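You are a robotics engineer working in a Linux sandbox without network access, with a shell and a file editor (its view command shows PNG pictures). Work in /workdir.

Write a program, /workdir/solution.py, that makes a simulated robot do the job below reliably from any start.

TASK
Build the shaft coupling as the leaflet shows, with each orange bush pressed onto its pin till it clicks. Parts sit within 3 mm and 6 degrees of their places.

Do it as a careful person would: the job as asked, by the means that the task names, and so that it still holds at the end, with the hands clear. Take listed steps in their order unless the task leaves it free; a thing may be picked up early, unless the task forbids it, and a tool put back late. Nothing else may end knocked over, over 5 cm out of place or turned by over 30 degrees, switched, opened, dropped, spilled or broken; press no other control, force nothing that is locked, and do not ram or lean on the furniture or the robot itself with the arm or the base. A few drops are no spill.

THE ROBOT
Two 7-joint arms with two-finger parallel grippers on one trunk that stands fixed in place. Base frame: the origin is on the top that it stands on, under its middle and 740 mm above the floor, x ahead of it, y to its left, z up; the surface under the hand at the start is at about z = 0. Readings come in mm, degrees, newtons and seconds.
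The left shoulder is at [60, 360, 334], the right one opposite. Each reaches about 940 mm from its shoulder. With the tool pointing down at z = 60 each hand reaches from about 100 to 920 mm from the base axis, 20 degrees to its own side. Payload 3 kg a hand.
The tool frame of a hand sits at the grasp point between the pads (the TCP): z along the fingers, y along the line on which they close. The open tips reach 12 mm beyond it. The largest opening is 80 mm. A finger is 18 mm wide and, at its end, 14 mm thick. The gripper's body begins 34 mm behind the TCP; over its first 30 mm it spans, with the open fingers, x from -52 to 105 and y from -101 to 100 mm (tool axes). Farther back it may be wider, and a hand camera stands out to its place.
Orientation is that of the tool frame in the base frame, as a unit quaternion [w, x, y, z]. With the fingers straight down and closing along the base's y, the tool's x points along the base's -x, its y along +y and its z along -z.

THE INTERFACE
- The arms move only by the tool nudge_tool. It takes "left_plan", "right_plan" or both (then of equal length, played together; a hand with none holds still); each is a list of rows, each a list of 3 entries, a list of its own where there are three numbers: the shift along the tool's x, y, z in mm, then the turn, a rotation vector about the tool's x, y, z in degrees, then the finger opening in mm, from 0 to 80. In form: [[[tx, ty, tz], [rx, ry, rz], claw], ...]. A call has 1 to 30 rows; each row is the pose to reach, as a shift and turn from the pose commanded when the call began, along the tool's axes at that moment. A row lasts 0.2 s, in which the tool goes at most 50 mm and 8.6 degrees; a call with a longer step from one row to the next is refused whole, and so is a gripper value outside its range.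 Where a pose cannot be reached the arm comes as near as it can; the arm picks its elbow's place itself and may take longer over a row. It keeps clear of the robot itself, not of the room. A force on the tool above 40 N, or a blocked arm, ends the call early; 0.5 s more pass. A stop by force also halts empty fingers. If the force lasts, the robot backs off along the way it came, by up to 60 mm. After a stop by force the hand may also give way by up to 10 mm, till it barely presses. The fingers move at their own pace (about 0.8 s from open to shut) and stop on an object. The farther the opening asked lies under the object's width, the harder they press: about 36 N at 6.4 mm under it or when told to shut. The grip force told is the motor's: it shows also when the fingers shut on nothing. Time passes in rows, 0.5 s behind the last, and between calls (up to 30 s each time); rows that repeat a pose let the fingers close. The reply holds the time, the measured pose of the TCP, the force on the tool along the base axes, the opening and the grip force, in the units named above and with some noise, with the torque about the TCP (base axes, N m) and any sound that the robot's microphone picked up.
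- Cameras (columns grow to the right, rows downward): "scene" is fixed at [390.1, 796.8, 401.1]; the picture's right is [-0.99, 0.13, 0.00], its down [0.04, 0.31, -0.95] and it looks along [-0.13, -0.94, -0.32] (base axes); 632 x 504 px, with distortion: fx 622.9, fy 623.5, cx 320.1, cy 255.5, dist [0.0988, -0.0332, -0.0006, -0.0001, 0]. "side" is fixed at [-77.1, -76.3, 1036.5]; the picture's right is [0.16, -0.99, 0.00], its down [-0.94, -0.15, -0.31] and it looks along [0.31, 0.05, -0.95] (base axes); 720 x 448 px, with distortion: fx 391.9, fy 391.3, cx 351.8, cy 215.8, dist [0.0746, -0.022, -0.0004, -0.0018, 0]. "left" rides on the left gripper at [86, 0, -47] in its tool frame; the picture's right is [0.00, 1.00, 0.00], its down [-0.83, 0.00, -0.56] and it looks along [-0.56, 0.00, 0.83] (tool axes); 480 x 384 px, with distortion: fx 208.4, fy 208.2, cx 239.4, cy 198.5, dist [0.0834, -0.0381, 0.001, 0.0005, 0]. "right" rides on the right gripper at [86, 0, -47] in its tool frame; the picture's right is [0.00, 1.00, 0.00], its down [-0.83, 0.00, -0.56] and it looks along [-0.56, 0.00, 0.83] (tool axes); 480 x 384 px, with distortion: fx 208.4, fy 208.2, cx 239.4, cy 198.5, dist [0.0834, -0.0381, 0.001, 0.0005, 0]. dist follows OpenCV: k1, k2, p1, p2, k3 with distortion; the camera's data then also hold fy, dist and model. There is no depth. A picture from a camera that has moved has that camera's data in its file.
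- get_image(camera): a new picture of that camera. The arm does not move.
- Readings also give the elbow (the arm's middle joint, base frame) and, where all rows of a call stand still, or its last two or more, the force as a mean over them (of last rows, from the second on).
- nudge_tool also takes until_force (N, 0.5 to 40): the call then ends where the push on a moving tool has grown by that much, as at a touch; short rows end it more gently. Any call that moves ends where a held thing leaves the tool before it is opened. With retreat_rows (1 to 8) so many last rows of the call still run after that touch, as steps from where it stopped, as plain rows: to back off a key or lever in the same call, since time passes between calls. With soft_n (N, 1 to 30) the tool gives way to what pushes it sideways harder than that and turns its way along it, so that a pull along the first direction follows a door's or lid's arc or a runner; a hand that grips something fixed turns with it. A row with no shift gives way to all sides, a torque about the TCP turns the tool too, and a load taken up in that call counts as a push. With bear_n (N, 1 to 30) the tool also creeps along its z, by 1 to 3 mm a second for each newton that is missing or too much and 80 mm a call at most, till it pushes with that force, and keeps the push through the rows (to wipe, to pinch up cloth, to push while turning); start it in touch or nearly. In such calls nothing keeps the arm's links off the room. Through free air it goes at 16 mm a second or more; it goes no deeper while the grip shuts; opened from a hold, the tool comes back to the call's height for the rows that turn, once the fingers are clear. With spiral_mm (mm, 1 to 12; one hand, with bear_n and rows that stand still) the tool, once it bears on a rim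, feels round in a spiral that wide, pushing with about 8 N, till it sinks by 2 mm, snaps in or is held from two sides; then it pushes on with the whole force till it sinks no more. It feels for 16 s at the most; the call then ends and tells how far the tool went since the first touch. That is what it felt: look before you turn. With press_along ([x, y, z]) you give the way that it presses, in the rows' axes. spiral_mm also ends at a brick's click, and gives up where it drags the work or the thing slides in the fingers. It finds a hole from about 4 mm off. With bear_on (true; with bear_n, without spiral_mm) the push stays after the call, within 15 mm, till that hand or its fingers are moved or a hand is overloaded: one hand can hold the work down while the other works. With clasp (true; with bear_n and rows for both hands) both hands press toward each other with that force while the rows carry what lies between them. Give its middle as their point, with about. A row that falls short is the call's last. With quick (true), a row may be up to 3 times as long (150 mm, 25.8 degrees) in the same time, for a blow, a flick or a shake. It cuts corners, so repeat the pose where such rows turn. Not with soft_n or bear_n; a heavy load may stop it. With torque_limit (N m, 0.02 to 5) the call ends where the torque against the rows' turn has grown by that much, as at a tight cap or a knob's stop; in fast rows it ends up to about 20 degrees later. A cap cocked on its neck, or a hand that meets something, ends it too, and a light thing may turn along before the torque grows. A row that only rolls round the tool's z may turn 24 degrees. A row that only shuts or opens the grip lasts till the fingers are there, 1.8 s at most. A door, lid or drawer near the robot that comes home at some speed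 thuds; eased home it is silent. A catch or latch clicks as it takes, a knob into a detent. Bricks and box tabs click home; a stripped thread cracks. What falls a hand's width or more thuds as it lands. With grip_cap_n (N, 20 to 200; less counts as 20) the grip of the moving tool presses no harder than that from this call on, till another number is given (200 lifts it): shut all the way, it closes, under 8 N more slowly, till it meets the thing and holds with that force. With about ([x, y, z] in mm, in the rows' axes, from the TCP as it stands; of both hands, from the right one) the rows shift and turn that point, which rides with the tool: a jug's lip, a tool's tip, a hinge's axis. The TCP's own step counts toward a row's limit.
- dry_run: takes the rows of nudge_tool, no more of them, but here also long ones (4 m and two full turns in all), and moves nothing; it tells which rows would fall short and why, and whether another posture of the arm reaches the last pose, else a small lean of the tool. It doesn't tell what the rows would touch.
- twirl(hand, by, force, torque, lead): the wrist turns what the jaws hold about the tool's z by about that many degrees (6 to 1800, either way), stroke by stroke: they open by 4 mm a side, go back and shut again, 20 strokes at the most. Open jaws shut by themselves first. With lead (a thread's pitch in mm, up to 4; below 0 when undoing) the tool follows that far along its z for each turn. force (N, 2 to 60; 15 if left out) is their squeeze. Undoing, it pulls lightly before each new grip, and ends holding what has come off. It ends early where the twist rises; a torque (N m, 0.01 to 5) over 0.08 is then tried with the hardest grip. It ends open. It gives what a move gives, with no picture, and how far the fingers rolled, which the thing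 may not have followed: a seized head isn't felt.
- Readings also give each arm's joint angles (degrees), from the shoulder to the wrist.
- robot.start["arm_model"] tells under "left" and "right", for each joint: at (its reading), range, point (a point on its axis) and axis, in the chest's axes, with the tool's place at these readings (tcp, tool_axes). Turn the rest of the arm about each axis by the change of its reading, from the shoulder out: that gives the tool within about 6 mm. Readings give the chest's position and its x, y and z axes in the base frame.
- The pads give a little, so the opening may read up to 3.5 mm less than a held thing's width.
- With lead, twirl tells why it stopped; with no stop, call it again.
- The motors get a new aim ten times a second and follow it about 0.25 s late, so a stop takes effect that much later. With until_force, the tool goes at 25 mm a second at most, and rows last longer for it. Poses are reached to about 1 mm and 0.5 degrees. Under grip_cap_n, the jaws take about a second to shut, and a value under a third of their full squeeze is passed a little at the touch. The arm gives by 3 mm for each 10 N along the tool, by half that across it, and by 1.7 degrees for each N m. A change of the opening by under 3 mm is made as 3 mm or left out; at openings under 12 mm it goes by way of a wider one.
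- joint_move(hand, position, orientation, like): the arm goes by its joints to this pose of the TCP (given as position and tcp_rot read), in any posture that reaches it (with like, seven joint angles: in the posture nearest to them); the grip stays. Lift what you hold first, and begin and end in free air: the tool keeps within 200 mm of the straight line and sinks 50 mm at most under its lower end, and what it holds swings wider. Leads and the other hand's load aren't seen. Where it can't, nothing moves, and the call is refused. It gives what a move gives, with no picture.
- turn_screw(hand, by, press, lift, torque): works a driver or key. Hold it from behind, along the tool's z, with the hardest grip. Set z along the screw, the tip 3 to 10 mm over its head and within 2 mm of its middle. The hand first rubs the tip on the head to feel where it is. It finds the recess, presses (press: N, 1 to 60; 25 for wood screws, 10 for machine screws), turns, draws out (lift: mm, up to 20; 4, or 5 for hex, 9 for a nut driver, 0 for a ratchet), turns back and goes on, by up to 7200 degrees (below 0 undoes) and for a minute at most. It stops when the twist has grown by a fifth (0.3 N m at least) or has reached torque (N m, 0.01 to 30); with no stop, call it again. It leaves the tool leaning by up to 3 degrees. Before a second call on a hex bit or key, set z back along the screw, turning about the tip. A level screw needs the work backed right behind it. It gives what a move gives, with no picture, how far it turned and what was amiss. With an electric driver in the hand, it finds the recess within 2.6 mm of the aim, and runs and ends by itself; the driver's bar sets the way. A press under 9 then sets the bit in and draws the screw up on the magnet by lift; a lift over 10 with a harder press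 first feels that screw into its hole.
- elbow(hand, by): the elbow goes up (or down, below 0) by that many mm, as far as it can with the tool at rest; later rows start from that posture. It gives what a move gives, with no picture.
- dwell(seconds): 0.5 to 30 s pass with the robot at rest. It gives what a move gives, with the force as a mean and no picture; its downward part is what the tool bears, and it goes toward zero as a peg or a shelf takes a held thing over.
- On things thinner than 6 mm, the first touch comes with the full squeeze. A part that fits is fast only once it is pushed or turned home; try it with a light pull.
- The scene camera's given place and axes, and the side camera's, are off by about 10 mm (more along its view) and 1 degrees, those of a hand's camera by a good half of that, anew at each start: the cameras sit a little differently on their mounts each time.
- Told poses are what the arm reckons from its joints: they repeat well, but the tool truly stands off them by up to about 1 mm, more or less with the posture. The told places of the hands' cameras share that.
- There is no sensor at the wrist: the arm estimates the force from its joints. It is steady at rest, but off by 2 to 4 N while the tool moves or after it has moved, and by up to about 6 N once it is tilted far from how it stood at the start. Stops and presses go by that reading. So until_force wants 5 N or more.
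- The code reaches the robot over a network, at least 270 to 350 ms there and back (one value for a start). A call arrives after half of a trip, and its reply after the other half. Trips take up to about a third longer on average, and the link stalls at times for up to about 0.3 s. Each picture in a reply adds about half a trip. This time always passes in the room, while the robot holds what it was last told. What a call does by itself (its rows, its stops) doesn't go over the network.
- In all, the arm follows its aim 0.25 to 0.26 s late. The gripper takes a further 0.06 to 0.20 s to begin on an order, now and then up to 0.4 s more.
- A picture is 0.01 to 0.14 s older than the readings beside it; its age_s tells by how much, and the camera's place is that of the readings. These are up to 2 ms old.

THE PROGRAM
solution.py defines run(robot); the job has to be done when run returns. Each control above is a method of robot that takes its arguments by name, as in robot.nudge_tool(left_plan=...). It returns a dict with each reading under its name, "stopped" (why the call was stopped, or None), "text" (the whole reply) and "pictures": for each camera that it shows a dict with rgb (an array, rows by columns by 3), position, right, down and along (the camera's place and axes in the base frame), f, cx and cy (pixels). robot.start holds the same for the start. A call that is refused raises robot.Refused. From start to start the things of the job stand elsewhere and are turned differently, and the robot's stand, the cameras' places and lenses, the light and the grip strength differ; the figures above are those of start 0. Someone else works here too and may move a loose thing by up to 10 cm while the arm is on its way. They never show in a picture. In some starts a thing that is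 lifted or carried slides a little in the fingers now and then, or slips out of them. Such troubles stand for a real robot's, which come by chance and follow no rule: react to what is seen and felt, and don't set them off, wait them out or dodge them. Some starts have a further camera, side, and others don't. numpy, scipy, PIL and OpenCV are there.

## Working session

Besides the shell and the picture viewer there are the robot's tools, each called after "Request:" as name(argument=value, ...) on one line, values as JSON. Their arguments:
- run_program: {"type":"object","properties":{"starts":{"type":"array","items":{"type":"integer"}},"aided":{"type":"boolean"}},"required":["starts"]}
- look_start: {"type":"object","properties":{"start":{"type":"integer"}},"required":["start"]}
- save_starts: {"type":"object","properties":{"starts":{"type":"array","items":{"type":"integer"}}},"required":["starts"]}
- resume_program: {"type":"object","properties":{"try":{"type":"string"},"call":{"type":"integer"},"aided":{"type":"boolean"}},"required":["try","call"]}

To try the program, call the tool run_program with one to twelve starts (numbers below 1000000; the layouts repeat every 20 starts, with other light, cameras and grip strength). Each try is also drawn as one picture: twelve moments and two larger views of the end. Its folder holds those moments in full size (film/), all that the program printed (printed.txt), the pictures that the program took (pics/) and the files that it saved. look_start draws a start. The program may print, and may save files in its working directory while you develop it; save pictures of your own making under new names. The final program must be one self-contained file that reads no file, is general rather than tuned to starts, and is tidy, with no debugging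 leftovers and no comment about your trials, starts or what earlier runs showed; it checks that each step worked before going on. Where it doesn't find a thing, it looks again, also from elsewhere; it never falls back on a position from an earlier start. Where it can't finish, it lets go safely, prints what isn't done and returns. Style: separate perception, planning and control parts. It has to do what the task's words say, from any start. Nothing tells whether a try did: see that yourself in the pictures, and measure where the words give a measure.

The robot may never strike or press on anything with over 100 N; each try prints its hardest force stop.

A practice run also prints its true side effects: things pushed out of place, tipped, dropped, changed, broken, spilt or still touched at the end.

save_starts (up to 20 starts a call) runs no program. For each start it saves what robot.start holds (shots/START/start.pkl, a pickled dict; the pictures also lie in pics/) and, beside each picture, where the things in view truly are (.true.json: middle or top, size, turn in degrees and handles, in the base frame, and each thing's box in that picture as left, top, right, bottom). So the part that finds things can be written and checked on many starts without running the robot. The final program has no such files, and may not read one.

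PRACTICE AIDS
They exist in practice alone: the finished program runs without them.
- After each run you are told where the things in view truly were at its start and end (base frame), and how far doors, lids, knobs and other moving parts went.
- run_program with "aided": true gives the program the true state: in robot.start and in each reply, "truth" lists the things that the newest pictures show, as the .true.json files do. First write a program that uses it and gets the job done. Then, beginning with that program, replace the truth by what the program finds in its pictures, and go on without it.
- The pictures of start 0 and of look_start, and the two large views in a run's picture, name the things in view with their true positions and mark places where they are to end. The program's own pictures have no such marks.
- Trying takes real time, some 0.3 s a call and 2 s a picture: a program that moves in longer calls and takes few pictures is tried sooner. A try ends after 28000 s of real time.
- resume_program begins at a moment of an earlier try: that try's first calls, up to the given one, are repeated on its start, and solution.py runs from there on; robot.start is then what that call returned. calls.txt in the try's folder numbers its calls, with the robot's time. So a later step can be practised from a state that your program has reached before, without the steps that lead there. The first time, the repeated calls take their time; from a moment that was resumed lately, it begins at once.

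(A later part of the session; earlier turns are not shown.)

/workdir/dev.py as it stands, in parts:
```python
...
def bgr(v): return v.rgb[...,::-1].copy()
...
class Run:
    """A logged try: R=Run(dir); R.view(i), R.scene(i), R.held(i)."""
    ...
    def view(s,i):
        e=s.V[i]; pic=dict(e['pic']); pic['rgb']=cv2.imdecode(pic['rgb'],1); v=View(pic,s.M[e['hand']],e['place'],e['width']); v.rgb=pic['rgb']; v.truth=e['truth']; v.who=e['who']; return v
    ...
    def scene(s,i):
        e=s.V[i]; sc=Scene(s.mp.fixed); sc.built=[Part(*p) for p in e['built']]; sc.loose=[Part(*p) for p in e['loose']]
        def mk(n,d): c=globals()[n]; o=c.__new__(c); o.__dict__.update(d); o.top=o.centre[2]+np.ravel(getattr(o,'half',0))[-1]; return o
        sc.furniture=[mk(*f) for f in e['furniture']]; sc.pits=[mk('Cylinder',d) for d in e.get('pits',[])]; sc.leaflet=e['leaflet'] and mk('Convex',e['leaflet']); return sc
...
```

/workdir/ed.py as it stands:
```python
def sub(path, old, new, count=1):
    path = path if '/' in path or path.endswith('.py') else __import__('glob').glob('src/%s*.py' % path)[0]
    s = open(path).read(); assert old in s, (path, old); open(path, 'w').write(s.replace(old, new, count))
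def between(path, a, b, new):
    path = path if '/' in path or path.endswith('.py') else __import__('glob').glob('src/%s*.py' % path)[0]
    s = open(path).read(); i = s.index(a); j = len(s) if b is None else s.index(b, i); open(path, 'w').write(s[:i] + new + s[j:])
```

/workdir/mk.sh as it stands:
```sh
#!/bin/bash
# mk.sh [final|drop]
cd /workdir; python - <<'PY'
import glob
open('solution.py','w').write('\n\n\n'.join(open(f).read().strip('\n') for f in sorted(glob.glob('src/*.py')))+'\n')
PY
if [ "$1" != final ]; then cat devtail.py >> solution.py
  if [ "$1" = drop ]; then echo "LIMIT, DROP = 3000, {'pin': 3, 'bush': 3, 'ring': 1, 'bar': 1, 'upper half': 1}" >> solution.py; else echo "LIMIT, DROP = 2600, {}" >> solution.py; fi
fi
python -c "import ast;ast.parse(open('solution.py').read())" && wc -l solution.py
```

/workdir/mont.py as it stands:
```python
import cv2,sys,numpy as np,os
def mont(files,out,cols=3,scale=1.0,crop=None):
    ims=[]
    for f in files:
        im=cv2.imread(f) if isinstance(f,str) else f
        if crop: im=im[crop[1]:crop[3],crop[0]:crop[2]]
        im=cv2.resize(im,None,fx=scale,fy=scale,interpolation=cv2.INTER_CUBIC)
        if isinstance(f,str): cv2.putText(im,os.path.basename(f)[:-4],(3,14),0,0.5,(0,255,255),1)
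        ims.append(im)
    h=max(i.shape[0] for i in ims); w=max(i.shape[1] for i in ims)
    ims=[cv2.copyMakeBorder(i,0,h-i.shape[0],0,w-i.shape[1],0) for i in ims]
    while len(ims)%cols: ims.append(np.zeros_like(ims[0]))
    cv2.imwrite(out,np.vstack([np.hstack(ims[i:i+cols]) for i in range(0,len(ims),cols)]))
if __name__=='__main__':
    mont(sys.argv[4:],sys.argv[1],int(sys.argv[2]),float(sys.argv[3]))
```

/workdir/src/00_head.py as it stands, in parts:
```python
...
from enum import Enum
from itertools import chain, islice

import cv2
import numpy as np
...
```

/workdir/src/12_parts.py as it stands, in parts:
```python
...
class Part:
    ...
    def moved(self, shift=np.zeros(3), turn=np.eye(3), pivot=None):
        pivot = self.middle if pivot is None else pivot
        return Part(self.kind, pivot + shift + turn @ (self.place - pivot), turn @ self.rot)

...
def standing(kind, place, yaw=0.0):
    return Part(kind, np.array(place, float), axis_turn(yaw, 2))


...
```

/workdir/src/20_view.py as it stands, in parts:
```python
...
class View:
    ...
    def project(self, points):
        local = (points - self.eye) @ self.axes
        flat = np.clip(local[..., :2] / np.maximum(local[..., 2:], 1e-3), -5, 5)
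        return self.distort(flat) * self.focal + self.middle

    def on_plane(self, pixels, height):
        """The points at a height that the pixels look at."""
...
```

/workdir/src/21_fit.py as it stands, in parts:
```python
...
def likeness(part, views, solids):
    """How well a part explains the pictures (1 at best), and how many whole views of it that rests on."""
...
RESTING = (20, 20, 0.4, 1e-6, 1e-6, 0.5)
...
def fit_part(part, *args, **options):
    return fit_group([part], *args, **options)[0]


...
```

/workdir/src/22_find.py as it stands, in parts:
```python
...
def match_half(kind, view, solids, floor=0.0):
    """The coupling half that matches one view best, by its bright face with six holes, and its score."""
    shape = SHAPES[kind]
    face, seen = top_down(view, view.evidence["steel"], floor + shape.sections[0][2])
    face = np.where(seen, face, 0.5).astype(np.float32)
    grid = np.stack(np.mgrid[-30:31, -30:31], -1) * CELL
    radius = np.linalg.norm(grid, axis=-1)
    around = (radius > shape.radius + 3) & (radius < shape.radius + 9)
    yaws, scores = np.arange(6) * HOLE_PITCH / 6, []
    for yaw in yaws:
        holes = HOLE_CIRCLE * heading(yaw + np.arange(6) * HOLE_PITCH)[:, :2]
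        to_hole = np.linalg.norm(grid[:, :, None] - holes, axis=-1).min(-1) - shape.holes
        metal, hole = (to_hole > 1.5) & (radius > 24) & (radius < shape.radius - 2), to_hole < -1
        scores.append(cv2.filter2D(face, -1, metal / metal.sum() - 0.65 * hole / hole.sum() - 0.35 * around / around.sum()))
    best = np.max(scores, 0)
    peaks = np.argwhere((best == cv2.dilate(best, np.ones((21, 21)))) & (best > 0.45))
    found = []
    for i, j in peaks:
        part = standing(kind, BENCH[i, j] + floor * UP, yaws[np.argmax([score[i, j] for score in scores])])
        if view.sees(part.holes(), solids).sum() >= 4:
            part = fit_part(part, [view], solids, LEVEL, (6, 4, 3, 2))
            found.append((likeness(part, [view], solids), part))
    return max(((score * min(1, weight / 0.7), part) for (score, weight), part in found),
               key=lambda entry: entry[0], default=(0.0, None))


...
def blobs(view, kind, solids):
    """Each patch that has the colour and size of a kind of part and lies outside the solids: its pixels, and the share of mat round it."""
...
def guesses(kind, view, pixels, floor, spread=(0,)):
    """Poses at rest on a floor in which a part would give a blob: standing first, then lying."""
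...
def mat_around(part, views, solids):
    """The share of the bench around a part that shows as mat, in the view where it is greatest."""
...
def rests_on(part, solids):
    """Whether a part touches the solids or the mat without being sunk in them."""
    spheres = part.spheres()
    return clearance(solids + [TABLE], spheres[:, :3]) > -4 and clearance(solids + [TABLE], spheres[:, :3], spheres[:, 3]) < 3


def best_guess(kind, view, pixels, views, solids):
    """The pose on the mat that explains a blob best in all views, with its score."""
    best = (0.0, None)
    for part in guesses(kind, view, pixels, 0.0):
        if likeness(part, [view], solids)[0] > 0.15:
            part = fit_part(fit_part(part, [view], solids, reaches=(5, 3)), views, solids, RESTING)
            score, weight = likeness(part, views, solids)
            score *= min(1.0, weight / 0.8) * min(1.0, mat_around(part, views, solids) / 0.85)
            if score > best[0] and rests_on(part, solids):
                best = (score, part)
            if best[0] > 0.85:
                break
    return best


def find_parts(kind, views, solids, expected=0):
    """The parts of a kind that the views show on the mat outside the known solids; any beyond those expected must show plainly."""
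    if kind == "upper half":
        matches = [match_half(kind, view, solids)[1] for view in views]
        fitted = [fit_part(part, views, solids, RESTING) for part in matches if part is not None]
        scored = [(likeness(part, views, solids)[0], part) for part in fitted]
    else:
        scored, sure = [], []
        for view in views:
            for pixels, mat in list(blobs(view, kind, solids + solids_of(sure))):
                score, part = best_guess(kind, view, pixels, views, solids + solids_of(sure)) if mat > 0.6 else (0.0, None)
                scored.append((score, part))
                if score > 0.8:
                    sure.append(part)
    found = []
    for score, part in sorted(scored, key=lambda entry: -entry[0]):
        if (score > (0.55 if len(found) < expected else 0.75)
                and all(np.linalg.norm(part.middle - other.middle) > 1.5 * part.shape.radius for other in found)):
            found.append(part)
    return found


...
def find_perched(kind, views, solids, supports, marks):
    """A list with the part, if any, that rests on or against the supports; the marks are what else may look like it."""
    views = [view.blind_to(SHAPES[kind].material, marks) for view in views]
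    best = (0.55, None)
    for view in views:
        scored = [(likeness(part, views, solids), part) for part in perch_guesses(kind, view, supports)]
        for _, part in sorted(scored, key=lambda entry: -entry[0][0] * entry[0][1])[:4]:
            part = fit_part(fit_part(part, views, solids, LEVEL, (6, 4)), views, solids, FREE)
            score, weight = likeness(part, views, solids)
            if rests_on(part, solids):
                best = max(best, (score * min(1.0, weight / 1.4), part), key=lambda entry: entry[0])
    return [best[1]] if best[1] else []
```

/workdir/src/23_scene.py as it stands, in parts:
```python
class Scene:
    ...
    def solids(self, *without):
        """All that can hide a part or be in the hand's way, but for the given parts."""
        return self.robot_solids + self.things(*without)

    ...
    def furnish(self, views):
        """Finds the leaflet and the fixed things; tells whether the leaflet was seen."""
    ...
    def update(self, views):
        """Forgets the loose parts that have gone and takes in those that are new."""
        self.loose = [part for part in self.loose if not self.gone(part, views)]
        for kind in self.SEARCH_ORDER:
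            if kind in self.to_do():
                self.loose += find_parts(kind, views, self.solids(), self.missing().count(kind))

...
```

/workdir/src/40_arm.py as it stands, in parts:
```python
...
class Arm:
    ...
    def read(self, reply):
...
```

```bash
cd /workdir && cat src/30_kin* src/32_body* src/33_motion* src/40_arm*
```

```text
# =============================================================================
# Planning
# =============================================================================

class Kinematics:
    """Forward and closed-form inverse kinematics of one arm."""

    ELBOW = np.array([82.5, 0.0, 316.0])
    FOREARM = np.array([-82.5, 0.0, 384.0])
    TOOL = np.array([-88.0, 0.0, 207.0])

    def __init__(self, start, hand):
        model = start["arm_model"][hand]
        self.shoulder = np.array(model["point"][0]) + np.array(start["chest position"]).round()
        mirror = np.sign(model["axis"][0][2])
        self.signs = np.array([mirror, 1, mirror, 1, mirror, 1, mirror])
        self.low, self.high = np.sort(np.radians(model["range"]) * self.signs[:, None], 1).T

    def from_reading(self, degrees):
        return np.radians(degrees) * self.signs

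    def to_reading(self, q):
        return [float(a) for a in np.degrees(q * self.signs)]

    def frames(self, q):
        """(rotations, origins) of links 1 to 6 and of the tool, for postures (n, 7)."""
        rot, place, out = np.eye(3), np.tile(self.shoulder, (len(q), 1)), []
        for joint in range(7):
            step = {3: self.ELBOW, 4: self.FOREARM, 6: self.TOOL}.get(joint)
            if step is not None:
                place = place + rot @ step
            rot = rot @ axis_turn(q[:, joint], 1 if joint % 2 else 2)
            out.append((rot, place))
        return out

    def margin(self, q):
        """How far the joint nearest to its end is from it."""
        return np.minimum(q - self.low, self.high - q).min(-1)

    def solve(self, place, rot, q7):
        """The four postures (n, 4, 7) for each pose and last joint angle; NaN where none."""
        rot6 = rot @ axis_turn(-q7, 2)
        reach = place - rot6 @ self.TOOL - self.shoulder
        upper, fore = np.linalg.norm(self.ELBOW), np.linalg.norm(self.FOREARM)
        kink = np.arctan2(self.ELBOW[0], self.ELBOW[2]) - np.arctan2(self.FOREARM[0], self.FOREARM[2])
        out = np.full((len(q7), 4, 7), np.nan)
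        with np.errstate(invalid="ignore", divide="ignore"):
            q4 = kink + np.arccos(((reach ** 2).sum(-1) - upper ** 2 - fore ** 2) / (2 * upper * fore))
            in4 = axis_turn(-q4, 1) @ self.ELBOW + self.FOREARM
            in6 = np.einsum("nji,nj->ni", rot6, reach)
            first = np.arcsin(-in6[:, 1] / in4[:, 0])
            for k, q5 in enumerate((first, wrap(np.pi - first))):
                q6 = np.arctan2(in4[:, 0] * np.cos(q5), in4[:, 2]) - np.arctan2(in6[:, 0], in6[:, 2])
                q6 = wrap(q6 - np.pi / 2) + np.pi / 2
                rot3 = rot6 @ axis_turn(-q6, 1) @ axis_turn(-q5, 2) @ axis_turn(-q4, 1)
                for m, s in enumerate((1, -1)):
                    q1 = np.arctan2(s * rot3[:, 1, 2], s * rot3[:, 0, 2])
                    q2 = s * np.arccos(np.clip(rot3[:, 2, 2], -1, 1))
                    q3 = np.arctan2(s * rot3[:, 2, 1], -s * rot3[:, 2, 0])
                    out[:, 2 * k + m] = np.stack([q1, q2, q3, q4, q5, q6, q7], -1)
        return out


# Spheres (x, y, z, radius) that wrap each link, in the frames of Kinematics.frames.
LINK_SPHERES = {
    1: sphere_chain([0, -72, 0], [0, 72, 0], 58, 3) + sphere_chain([0, 0, 75], [0, 0, 235], 58, 4),
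    2: sphere_chain([82, -52, 316], [82, 52, 316], 57, 3) + [[40, 0, 275, 55]],
    3: sphere_chain([-82, 0, 60], [-82, 0, 170], 57, 3) + [[-40, 0, 30, 55]],
    4: sphere_chain([0, -78, 0], [0, 78, 0], 50, 3) + sphere_chain([0, -75, -65], [0, -55, -165], 35, 3)
    + sphere_chain([0, 75, -65], [0, 55, -165], 35, 3),
    5: sphere_chain([-88, 0, -30], [-88, 0, 20], 50, 2) + [[-45, 0, 0, 50]],
    6: [[0, 0, -140, 48]] + [[x, y, -122, 30] for x in (-42, 42) for y in (-42, 42)]
    + sphere_chain([0, -78, -84], [0, 78, -84], 33, 5) + sphere_chain([0, -84, -54], [0, 84, -54], 26, 6)
    + [[90, 0, -55, 22], [55, 0, -70, 12], [-40, 0, -70, 24]]
    + [[0, y, z, 15] for y in (-48, 0, 48) for z in (-22, 0)],
}


class ArmShape:
    """One arm as a set of spheres."""

    def __init__(self, kinematics):
        self.kinematics = kinematics
        self.local = {link: np.array(s, float) for link, s in LINK_SPHERES.items()}
        self.radii = np.concatenate([s[:, 3] for s in self.local.values()])
        self.links = np.concatenate([[link] * len(s) for link, s in self.local.items()])

    def centres(self, frames):
        return np.concatenate([frames[link][1][:, None] + s[:, :3] @ frames[link][0].transpose(0, 2, 1)
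                               for link, s in self.local.items()], 1)


def sphere_gap(a, radii_a, b, radii_b):
    """Least gap between two sets of spheres, for each posture."""
    squares = (a ** 2).sum(-1)[:, :, None] + (b ** 2).sum(-1)[:, None] - 2 * a @ b.transpose(0, 2, 1)
    return (np.sqrt(np.maximum(squares, 0)) - radii_a[:, None] - radii_b).min((1, 2))


class MotionPlanner:
    """Chooses postures and joint paths that keep clear of the robot and the room."""

    JOINT_MARGIN = np.radians(4)
    ROBOT_GAP, ROOM_GAP = 12.0, 14.0
    JOINT_WEIGHTS = np.array([1.0, 1.0, 0.8, 0.8, 0.6, 0.6, 0.25])
    # The left arm at rest: off to its side, with the shoulder's bulges turned away from the work.
    PARKED = np.radians([-30, -76, 57, 146, 55, 95, -47])

    def __init__(self, start):
        self.arms = {hand: Kinematics(start, hand) for hand in HANDS}
        self.shapes = {hand: ArmShape(self.arms[hand]) for hand in HANDS}
        self.bases = [solid for arm in self.arms.values() for solid in arm_base(arm.shoulder)]
        self.zones = [solid for arm in self.arms.values() for solid in keep_out(arm.shoulder)]
        self.fixed = MAST + self.bases
        self.parked = {hand: self.PARKED * np.resize([SIDE[hand], 1], 7) for hand in HANDS}
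        self.posture = {}
        self.random = np.random.default_rng(1)

    def tool(self, hand, q):
        rot, place = self.arms[hand].frames(q[None])[-1]
        return place[0], rot[0]

    def gaps(self, hand, q, room, load, partner, with_hand=True):
        """Gap to the robot and to the room for postures (n, 7); load: held spheres; partner: the other arm's posture."""
        shape, other = self.shapes[hand], OTHER[hand]
        frames = self.arms[hand].frames(q)
        centres, radii, links = shape.centres(frames), shape.radii, shape.links
        if load is not None:
            held = frames[6][1][:, None] + load[:, :3] @ frames[6][0].transpose(0, 2, 1)
            centres = np.concatenate([centres, held], 1)
            radii, links = np.r_[radii, load[:, 3]], np.r_[links, [6] * len(load)]
        outer, upper = links >= 4, links == 1
        far = (links >= 3) & (with_hand | (links < 6))
        robot = np.minimum(clearance(MAST, centres[:, far | (links < 3)], radii[far | (links < 3)]),
                           clearance(self.bases, centres[:, far], radii[far]))
        robot = np.minimum(robot, clearance(self.zones, centres[:, far], radii[far]) + self.ROBOT_GAP)
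        robot = np.minimum(robot, sphere_gap(centres[:, outer], radii[outer], centres[:, upper], radii[upper]))
        theirs = self.shapes[other].centres(self.arms[other].frames(partner[None]))
        robot = np.minimum(robot, sphere_gap(centres, radii, theirs, self.shapes[other].radii) - 10)
        moving = (links >= 2) & (with_hand | (links < 6))
        return robot, clearance(room, centres[:, moving], radii[moving])

    def postures(self, hand, places, rots):
        """All postures, sampled over the last joint, that hold the tool in the poses, each with its pose's index."""
        arm = self.arms[hand]
        q7 = np.arange(arm.low[6], arm.high[6], np.radians(1.5))
        index = np.arange(len(places)).repeat(len(q7))
        q = arm.solve(places[index], rots[index], np.tile(q7, len(places))).reshape(-1, 7)
        inside = arm.margin(q) > self.JOINT_MARGIN
        return q[inside], index.repeat(4)[inside]

    def follow(self, hand, q, place, rot):
        """For each posture, the nearest one that holds the tool in its nearby pose (NaN if none)."""
        arm = self.arms[hand]
        shifts = np.radians([0, -3, 3, -8, 8, -16, 16])
        q7 = (q[:, 6:] + shifts).ravel()
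        options = arm.solve(place.repeat(len(shifts), 0), rot.repeat(len(shifts), 0), q7).reshape(len(q), -1, 7)
        change = np.abs(options - q[:, None]).max(-1)
        change[~(arm.margin(options) > self.JOINT_MARGIN)] = np.inf
        best = change.argmin(1)
        out = options[np.arange(len(q)), best]
        out[change.min(1) > np.radians(35)] = np.nan
        return out

    def strain(self, hand, q):
        """How awkward postures are: near joint ends, twisted, or stretched out."""
        near_end = np.maximum(np.radians(20) - self.arms[hand].margin(q), 0)
        stretched = np.maximum(np.radians(50) - q[:, 3], 0)
        return 5 * near_end + 0.5 * np.abs(q[:, 2]) + 0.7 * np.abs(q[:, 4]) + 3 * stretched

    def travel(self, a, b):
        return np.linalg.norm((a - b) * self.JOINT_WEIGHTS, axis=-1)

    def is_free(self, hand, a, b, room, load, max_tilt):
        """Whether the straight joint move from a to b is clear and stays near its chord."""
        share = np.linspace(0, 1, int(np.abs(a - b).max() / np.radians(2.5)) + 4)[:, None]
        q = a + share * (b - a)
        rot, place = self.arms[hand].frames(q)[-1]
        tilt = np.arccos(np.clip(-rot[:, 2, 2], -1, 1))
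        if (np.linalg.norm(place - place[0] - share * (place[-1] - place[0]), axis=1).max() > 130
                or place[:, 2].min() < min(place[0, 2], place[-1, 2]) - 30
                or tilt.max() > max(tilt[0], tilt[-1]) + max_tilt):
            return False
        robot, free = self.gaps(hand, q, room, load, self.posture[OTHER[hand]])
        return (robot.min() >= min(self.ROBOT_GAP, robot[0] - 1, robot[-1] - 1)
                and free.min() >= min(self.ROOM_GAP, free[0] - 1, free[-1] - 1))

    def waypoints(self, hand, a, b, room, load):
        """Clear postures with the tool high up and near upright, spread between a and b."""
        arm, count = self.arms[hand], 1500
        q = a + self.random.uniform(-0.1, 1.1, (count, 1)) * (b - a) + self.random.normal(0, 0.3, (count, 7))
        rot, place = arm.frames(q)[-1]
        place[:, 2] = self.random.uniform(190, 380, count)
        upright = tool_pose(np.arctan2(-rot[:, 0, 1], rot[:, 1, 1]))
        options = arm.solve(place, upright, q[:, 6])
        change = np.nan_to_num(self.travel(options, q[:, None]), nan=np.inf)
        q = options[np.arange(count), change.argmin(1)]
        q = q[arm.margin(q) > self.JOINT_MARGIN][:250]
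        if len(q) == 0:
            return q
        robot, free = self.gaps(hand, q, room, load, self.posture[OTHER[hand]])
        return q[(robot > self.ROBOT_GAP + 8) & (free > self.ROOM_GAP + 8)]

    def path(self, hand, goal, room, load=None, max_tilt=np.radians(25)):
        """Postures to pass through on the way to the goal, or None: a lazy roadmap search."""
        start = self.posture[hand]
        if self.is_free(hand, start, goal, room, load, max_tilt):
            return [goal]
        nodes = np.vstack([start, goal, self.waypoints(hand, start, goal, room, load)])
        length = self.travel(nodes[:, None], nodes[None])
        cost = length + 0.3 * length ** 2 + 0.5
        cost[0, 1] = cost[1, 0] = np.inf
        checked = set()
        for _ in range(300):
            _, before = dijkstra(cost, indices=0, return_predecessors=True)
            if before[1] < 0:
                return None
            route = [1]
            while route[0] != 0:
                route.insert(0, before[route[0]])
            for i, j in zip(route, route[1:]):
                if (i, j) not in checked:
                    if not self.is_free(hand, nodes[i], nodes[j], room, load, max_tilt):
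                        cost[i, j] = cost[j, i] = np.inf
                        break
                    checked.add((i, j))
            else:
                return list(nodes[route[1:]])
        return None



# =============================================================================
# Control
# =============================================================================


class Setback(Exception):
    """A step did not work. The job looks again and goes on from what it then finds."""


class Arm:
    """One arm with its gripper and camera: its readings, the pose it was last told and what it holds."""

    MAX_ROWS, MAX_TURN, EMPTY_WIDTH = 30, np.radians(8), 3.0

    def __init__(self, robot, hand, motion):
        self.robot, self.hand, self.motion = robot, hand, motion
        self.held, self.held_width, self.taken_by, self.clicked = None, 0.0, None, False
        self.read(robot.start)
        self.aim, self.aim_rot, self.opening = self.place, self.rot, self.width
        self.mount = Mount(robot.start["pictures"][hand], self.place, self.rot)

    @property
    def load(self):
        return None if self.held is None else self.held.spheres()

    @property
    def carried(self):
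        """The held part in the base frame."""
        return self.held.seen_from(self.place, self.rot)

    def read(self, reply):
        w, x, y, z = reply[self.hand + "_tcp_rot"]
        self.rot = Rotation.from_quat([x, y, z, w]).as_matrix()
        self.place = np.array(reply[self.hand + "_position"], float)
        self.width = reply[self.hand + "_width"]
        self.motion.posture[self.hand] = self.motion.arms[self.hand].from_reading(reply[self.hand + "_joint angles"])
        heard = [line for line in reply.get("text", "").splitlines() if line.startswith("heard")]
        self.clicked |= any("snap" in line or "click" in line for line in heard)

    def follow_up(self, reply, place, rot):
        """Takes in the reply to a move to a pose; tells whether the move ran to its end."""
        self.read(reply)
        stop = reply["stopped"] or ""
        ended = not stop and ("out of reach" not in reply["text"] or np.linalg.norm(self.place - place) < 2)
        if ended:
            self.aim, self.aim_rot = place, rot
        elif "row's line" in stop:
            way = unit(place - self.aim)
            self.aim = self.aim + way * ((self.place - self.aim) @ way)
        else:
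            self.aim, self.aim_rot = self.place, self.rot
        if self.held is not None:
            self.check_grip("left the tool" in stop)
        return ended

    def check_grip(self, lost):
        kind = self.held.kind
        if lost or self.width < self.EMPTY_WIDTH:
            self.held = None
            raise Setback(f"a {kind} slipped out of the hand")
        if abs(self.width - self.held_width) > 3:
            self.held_width, self.taken_by = self.width, replace(self.taken_by, hold=Hold.SHIFT)
            raise Setback(f"a {kind} has turned in the fingers")

    def rows(self, place, rot, opening, count):
        shift = (place - self.aim) @ self.aim_rot
        turn = np.degrees(matrix_rotvec(self.aim_rot.T @ rot))
        return [[(share * shift).tolist(), (share * turn).tolist(), float(opening)] for share in np.arange(1, count + 1) / count]

    def move(self, place=None, rot=None, step=25.0, rest=1, **options):
        """Moves in a straight line, by a step (mm) a row; tells whether it went all the way."""
        place, rot = self.aim if place is None else place, self.aim_rot if rot is None else rot
        turn = matrix_rotvec(self.aim_rot.T @ rot)
        count = int(max(np.linalg.norm(place - self.aim) / step, np.linalg.norm(turn) / self.MAX_TURN)) + 1
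        if count + rest > self.MAX_ROWS:
            return (self.move((self.aim + place) / 2, self.aim_rot @ rotvec_matrix(turn / 2), step, 0, **options)
                    and self.move(place, rot, step, rest, **options))
        rows = self.rows(place, rot, self.opening, count)
        return self.follow_up(self.robot.nudge_tool(**{self.hand + "_plan": rows + rows[-1:] * rest}, **options), place, rot)

    def glide(self, place, rot=None, **options):
        """Moves through free air, where any touch or stop is a setback."""
        if not self.move(place, rot, **options):
            raise Setback("the hand did not get where it was sent")
        if np.linalg.norm(self.place - self.aim) > 2.5:
            self.aim, self.aim_rot = self.place, self.rot

    def lower(self, height, force, step=1.5):
        """Goes straight down to a height or till it pushes with a force; tells whether it went all the way."""
        return self.move(np.array([*self.aim[:2], height]), step=step, until_force=force)

    def feel_for_hole(self, radius, force):
        """Bears down lightly and circles till the held part sinks in."""
        rows = self.rows(self.aim, self.aim_rot, self.opening, 3)
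        reply = self.robot.nudge_tool(**{self.hand + "_plan": rows}, bear_n=force, spiral_mm=radius,
                                      press_along=(-self.aim_rot[2]).tolist())
        self.follow_up(reply, self.aim, self.aim_rot)
        self.aim = self.place

    def set_fingers(self, opening):
        if opening != self.opening:
            self.opening = opening
            self.move(rest=3)

    def grip(self, held, reach):
        """Shuts the fingers on a part; tells whether they hold it. A wrong width leaves a lying one fit only to be moved."""
        self.set_fingers(0.0)
        if reach.hold is not Hold.SHIFT and -3.5 < self.width - grip_width(reach.part) < 2:
            self.held, self.taken_by = between_pads(held), reach
        elif self.width > self.EMPTY_WIDTH and not reach.part.upright:
            self.held, self.taken_by = held.moved(-held.middle * [0, 1, 0]), replace(reach, hold=Hold.SHIFT)
        self.held_width = self.width
        return self.held is not None

    def release(self, opening):
        """Takes the push off the held part and lets go of it."""
        if np.linalg.norm(self.place - self.aim) > 1:
            self.move(self.place, step=2.0)
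        self.held = None
        self.set_fingers(opening)

    def can_reach(self, place):
        rows = self.rows(place, self.aim_rot, self.opening, 4)
        return "fall short" not in self.robot.dry_run(**{self.hand + "_plan": rows})["text"]

    def swing(self, posture):
        """Goes to a posture by the joints; tells whether it got there."""
        place, rot = self.motion.tool(self.hand, posture)
        x, y, z, w = Rotation.from_matrix(rot).as_quat().tolist()
        try:
            reply = self.robot.joint_move(hand=self.hand, position=place.tolist(), orientation=[w, x, y, z],
                                          like=self.motion.arms[self.hand].to_reading(posture))
        except self.robot.Refused:
            return False
        return self.follow_up(reply, place, rot)

    def look(self):
        picture = self.robot.get_image(camera=self.hand)["pictures"][self.hand]
        return View(picture, self.mount, self.place, self.width)


class Rig:
    """Both arms at the bench. One works while the other is parked."""

    def __init__(self, robot):
        self.motion = MotionPlanner(robot.start)
        self.scene = Scene(self.motion.fixed)
        self.planner = GraspPlanner(self.motion, self.scene)
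        self.arms = {hand: Arm(robot, hand, self.motion) for hand in HANDS}
        self.arm, self.reach = self.arms["left"], None

    def travel(self, arm, posture):
        """Takes an arm to a posture by a clear path; tells whether it got there."""
        if np.abs(self.motion.posture[arm.hand] - posture).max() < np.radians(0.5):
            return True
        for _ in range(3):
            path = self.motion.path(arm.hand, posture, self.scene.room(), arm.load)
            if path is not None and all(arm.swing(q) for q in path):
                return True
        return False

    def park(self, arm):
        near = np.abs(self.motion.posture[arm.hand] - self.motion.parked[arm.hand]).max() < np.radians(8)
        return near or self.travel(arm, self.motion.parked[arm.hand])

    def choices(self, options, hands=HANDS, **room):
        """The options that work, the best first. A hand with a load is the only one that may go."""
        return self.planner.ranked(options, hands if self.arm.held is None else [self.arm.hand], self.arm.load, **room)

    def go_over(self, choices):
        """Brings a hand to the hover pose of the first choice that it gets to and returns that, or None."""
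        tried = []
        fresh = (reach for reach in choices if not any(reach.hand == other.hand and reach.resembles(other) for other in tried))
        for reach in islice(fresh, 10):
            tried.append(reach)
            if not self.park(self.arms[OTHER[reach.hand]]):
                continue
            self.arm, self.reach = self.arms[reach.hand], None
            if self.travel(self.arm, reach.posture) and (reach.part is None or self.arm.can_reach(reach.place)):
                self.reach = reach
                return reach
            self.planner.failed.append(reach)
        return None

    def rise(self):
        """Takes the working hand back up the way it came down."""
        arm, reach = self.arm, self.reach
        if reach is not None and arm.aim[2] < reach.top - 2:
            arm.move(arm.aim + (reach.top - arm.aim[2]) * reach.way_up, step=15.0)
            arm.aim = arm.place if np.linalg.norm(arm.place - arm.aim) > 2.5 else arm.aim
```

```bash
cd /workdir && cat > t27.py <<'EOF'
exec(open('dev.py').read())
R=Run('013_start25'); sc=R.scene(19); V=[R.view(i) for i,e in enumerate(R.V[:20]) if e['who']=='survey']; sc.furnish(V); sc.update(V)
print([p.place for p in sc.loose if p.kind=='ring']); S=sc.solids()
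T=standing('pin',[336,406,0]); ims=[]
for v in V:
    for px,mat in blobs(v,'pin',S):
        c=v.on_plane(px.mean(0),20)
        if np.hypot(c[0]-336,c[1]-406)<30:
            print(c,len(px),round(mat,2), 'true',np.round(likeness(T,[v],S),2))
            for p in guesses('pin',v,px,0.):
                l0=likeness(p,[v],S)[0]; a=fit_part(p,V,S,RESTING); p=fit_part(fit_part(p,[v],S,reaches=(5,3)),V,S,RESTING); print('   ',round(l0,2),p.middle,p.upright,np.round(likeness(p,V,S),2),rests_on(p,S),'direct',a.middle,np.round(likeness(a,V,S),2))
            u=v.project(T.middle).astype(int); im=bgr(v); im2=im.copy(); im2[px[:,1].astype(int),px[:,0].astype(int)]=(255,0,255)
            ims.append(cv2.resize(np.vstack([x[u[1]-35:u[1]+35,u[0]-35:u[0]+35] for x in (im,im2)]),None,fx=3,fy=3))
mont(ims,'v/a.png',6,1.0)
print(likeness(T,V,S), mat_around(T,V,S), rests_on(T,S))
EOF
python t27.py
```

```text
[array([342.26, 408.82,   0.34])]
[343.33 411.98  20.  ] 137 0.98 true [0.6 1. ]
    0.35 [342.6  413.62  20.  ] True [0.18 4.47] True direct [342.77 413.59  20.  ] [0.18 4.47]
    0.33 [340.9  413.92   9.33] False [0.38 3.5 ] True direct [340.94 413.83   9.26] [0.39 3.49]
    0.51 [341.86 412.03   9.26] False [0.48 3.46] True direct [342.16 411.8    9.22] [0.48 3.5 ]
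[346.36 406.12  20.  ] 104 0.96 true [0.62 0.9 ]
    0.2 [350.5  406.56  19.93] True [0.04 4.12] True direct [350.03 406.39  19.96] [0.08 4.14]
    0.36 [340.19 412.3    9.03] False [0.3 3.7] True direct [343.06 411.63   9.23] [0.46 3.67]
    0.31 [336.39 408.28   9.23] False [0.46 3.77] True direct [339.36 412.89   9.22] [0.38 3.7 ]
[337.62 410.08  20.  ] 170 0.96 true [0.67 0.8 ]
    0.69 [337.82 411.86  19.99] True [0.37 4.43] True direct [335.21 406.31  20.31] [0.65 4.2 ]
    0.63 [334.94 410.4    9.32] False [0.44 3.53] True direct [345.79 411.94   9.18] [0.25 3.42]
    0.58 [340.6  411.43   9.23] False [0.45 3.48] True direct [342.9  411.32   9.2 ] [0.45 3.7 ]
[333.66 398.03  20.  ] 155 0.97 true [0.79 0.75]
    0.38 [330.29 393.31  20.  ] True [0.15 4.15] True direct [335.61 400.97  19.98] [0.5  4.09]
    0.52 [345.43 404.71   9.25] False [0.49 3.58] True direct [344.64 404.     9.26] [0.48 3.57]
    0.51 [334.32 406.86   9.25] False [0.41 3.57] True direct [337.44 407.1    9.2 ] [0.53 3.53]
[344.42 398.28  20.  ] 155 0.99 true [0.76 0.77]
    0.29 [348.62 399.87  19.99] True [0.12 4.18] True direct [344.09 398.99  19.95] [0.17 4.12]
    0.34 [337.15 404.34   9.14] False [0.41 3.71] True direct [345.68 409.34   9.2 ] [0.36 3.49]
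    0.28 [336.5  409.17   9.24] False [0.46 3.7 ] True direct [341.83 409.85   9.21] [0.35 3.42]
(np.float64(0.6797565963047251), np.float64(4.213610903772748)) 1.0 True
```

View /workdir/v/a.png

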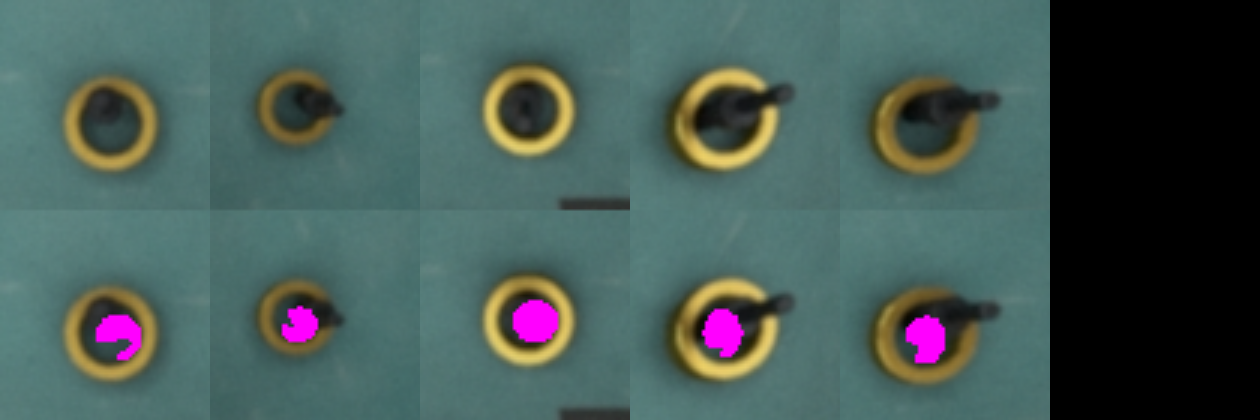

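```bash
cd /workdir && python - <<'EOF'
from ed import *
between('22','def best_guess(','def find_parts(','''def best_guess(kind, view, pixels, views, solids):
    """The score and the pose on the mat that explain a blob best in all views."""
    def judged(part):
        part = fit_part(part, views, solids, RESTING)
        score, weight = likeness(part, views, solids)
        return score * min(1.0, weight / 0.8) * min(1.0, mat_around(part, views, solids) / 0.85) * rests_on(part, solids), part

    poses, best = list(guesses(kind, view, pixels, 0.0)), (0.0, None)
    for part in poses:
        if best[0] < 0.85 and likeness(part, [view], solids)[0] > 0.15:
            best = max(best, judged(fit_part(part, [view], solids, reaches=(5, 3))), key=itemgetter(0))
    if 0.3 < best[0] < 0.75:
        # A shadow or a close neighbour draws the blob's middle off the part.
        shifted = [poses[0].moved(np.array([x, y, 0])) for x in range(-9, 10, 3) for y in range(-9, 10, 3)]
        best = max(best, judged(max(shifted, key=lambda part: likeness(part, views, solids)[0])), key=itemgetter(0))
    return best


''')
sub('00','from itertools import chain, islice\n','from itertools import chain, islice\nfrom operator import itemgetter\n')
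sub('22',"key=lambda entry: entry[0], default=(0.0, None))","key=itemgetter(0), default=(0.0, None))")
sub('22',"part), key=lambda entry: entry[0])","part), key=itemgetter(0))")
sub('22',"sorted(scored, key=lambda entry: -entry[0]):","sorted(scored, key=itemgetter(0), reverse=True):")
EOF
grep -n "def best_guess" -A22 src/22_find.py; time python t26.py; ./mk.sh
```

```text
193:def best_guess(kind, view, pixels, views, solids):
194-    """The score and the pose on the mat that explain a blob best in all views."""
195-    def judged(part):
196-        part = fit_part(part, views, solids, RESTING)
197-        score, weight = likeness(part, views, solids)
198-        return score * min(1.0, weight / 0.8) * min(1.0, mat_around(part, views, solids) / 0.85) * rests_on(part, solids), part
199-
200-    poses, best = list(guesses(kind, view, pixels, 0.0)), (0.0, None)
201-    for part in poses:
202-        if best[0] < 0.85 and likeness(part, [view], solids)[0] > 0.15:
203-            best = max(best, judged(fit_part(part, [view], solids, reaches=(5, 3))), key=itemgetter(0))
204-    if 0.3 < best[0] < 0.75:
205-        # A shadow or a close neighbour draws the blob's middle off the part.
206-        shifted = [poses[0].moved(np.array([x, y, 0])) for x in range(-9, 10, 3) for y in range(-9, 10, 3)]
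207-        best = max(best, judged(max(shifted, key=lambda part: likeness(part, views, solids)[0])), key=itemgetter(0))
208-    return best
209-
210-
211-def find_parts(kind, views, solids, expected=0):
212-    """The parts of a kind that the views show on the mat outside the known solids; any beyond those expected must show plainly."""
213-    if kind == "upper half":
214-        matches = [match_half(kind, view, solids)[1] for view in views]
215-        fitted = [fit_part(part, views, solids, RESTING) for part in matches if part is not None]
runs/017_start40 15 []
runs/017_start42 15 []
runs/017_start43 15 []
runs/017_start44 15 []
runs/017_start47 15 []
runs/017_start50 15 []
runs/017_start56 15 []
runs/017_start58 15 []
runs/013_start23 15 []
runs/013_start25 15 []
runs/012_start21 15 []
2285 solution.py
real	5m11.474s
user	5m11.346s
sys	0m1.242s
```

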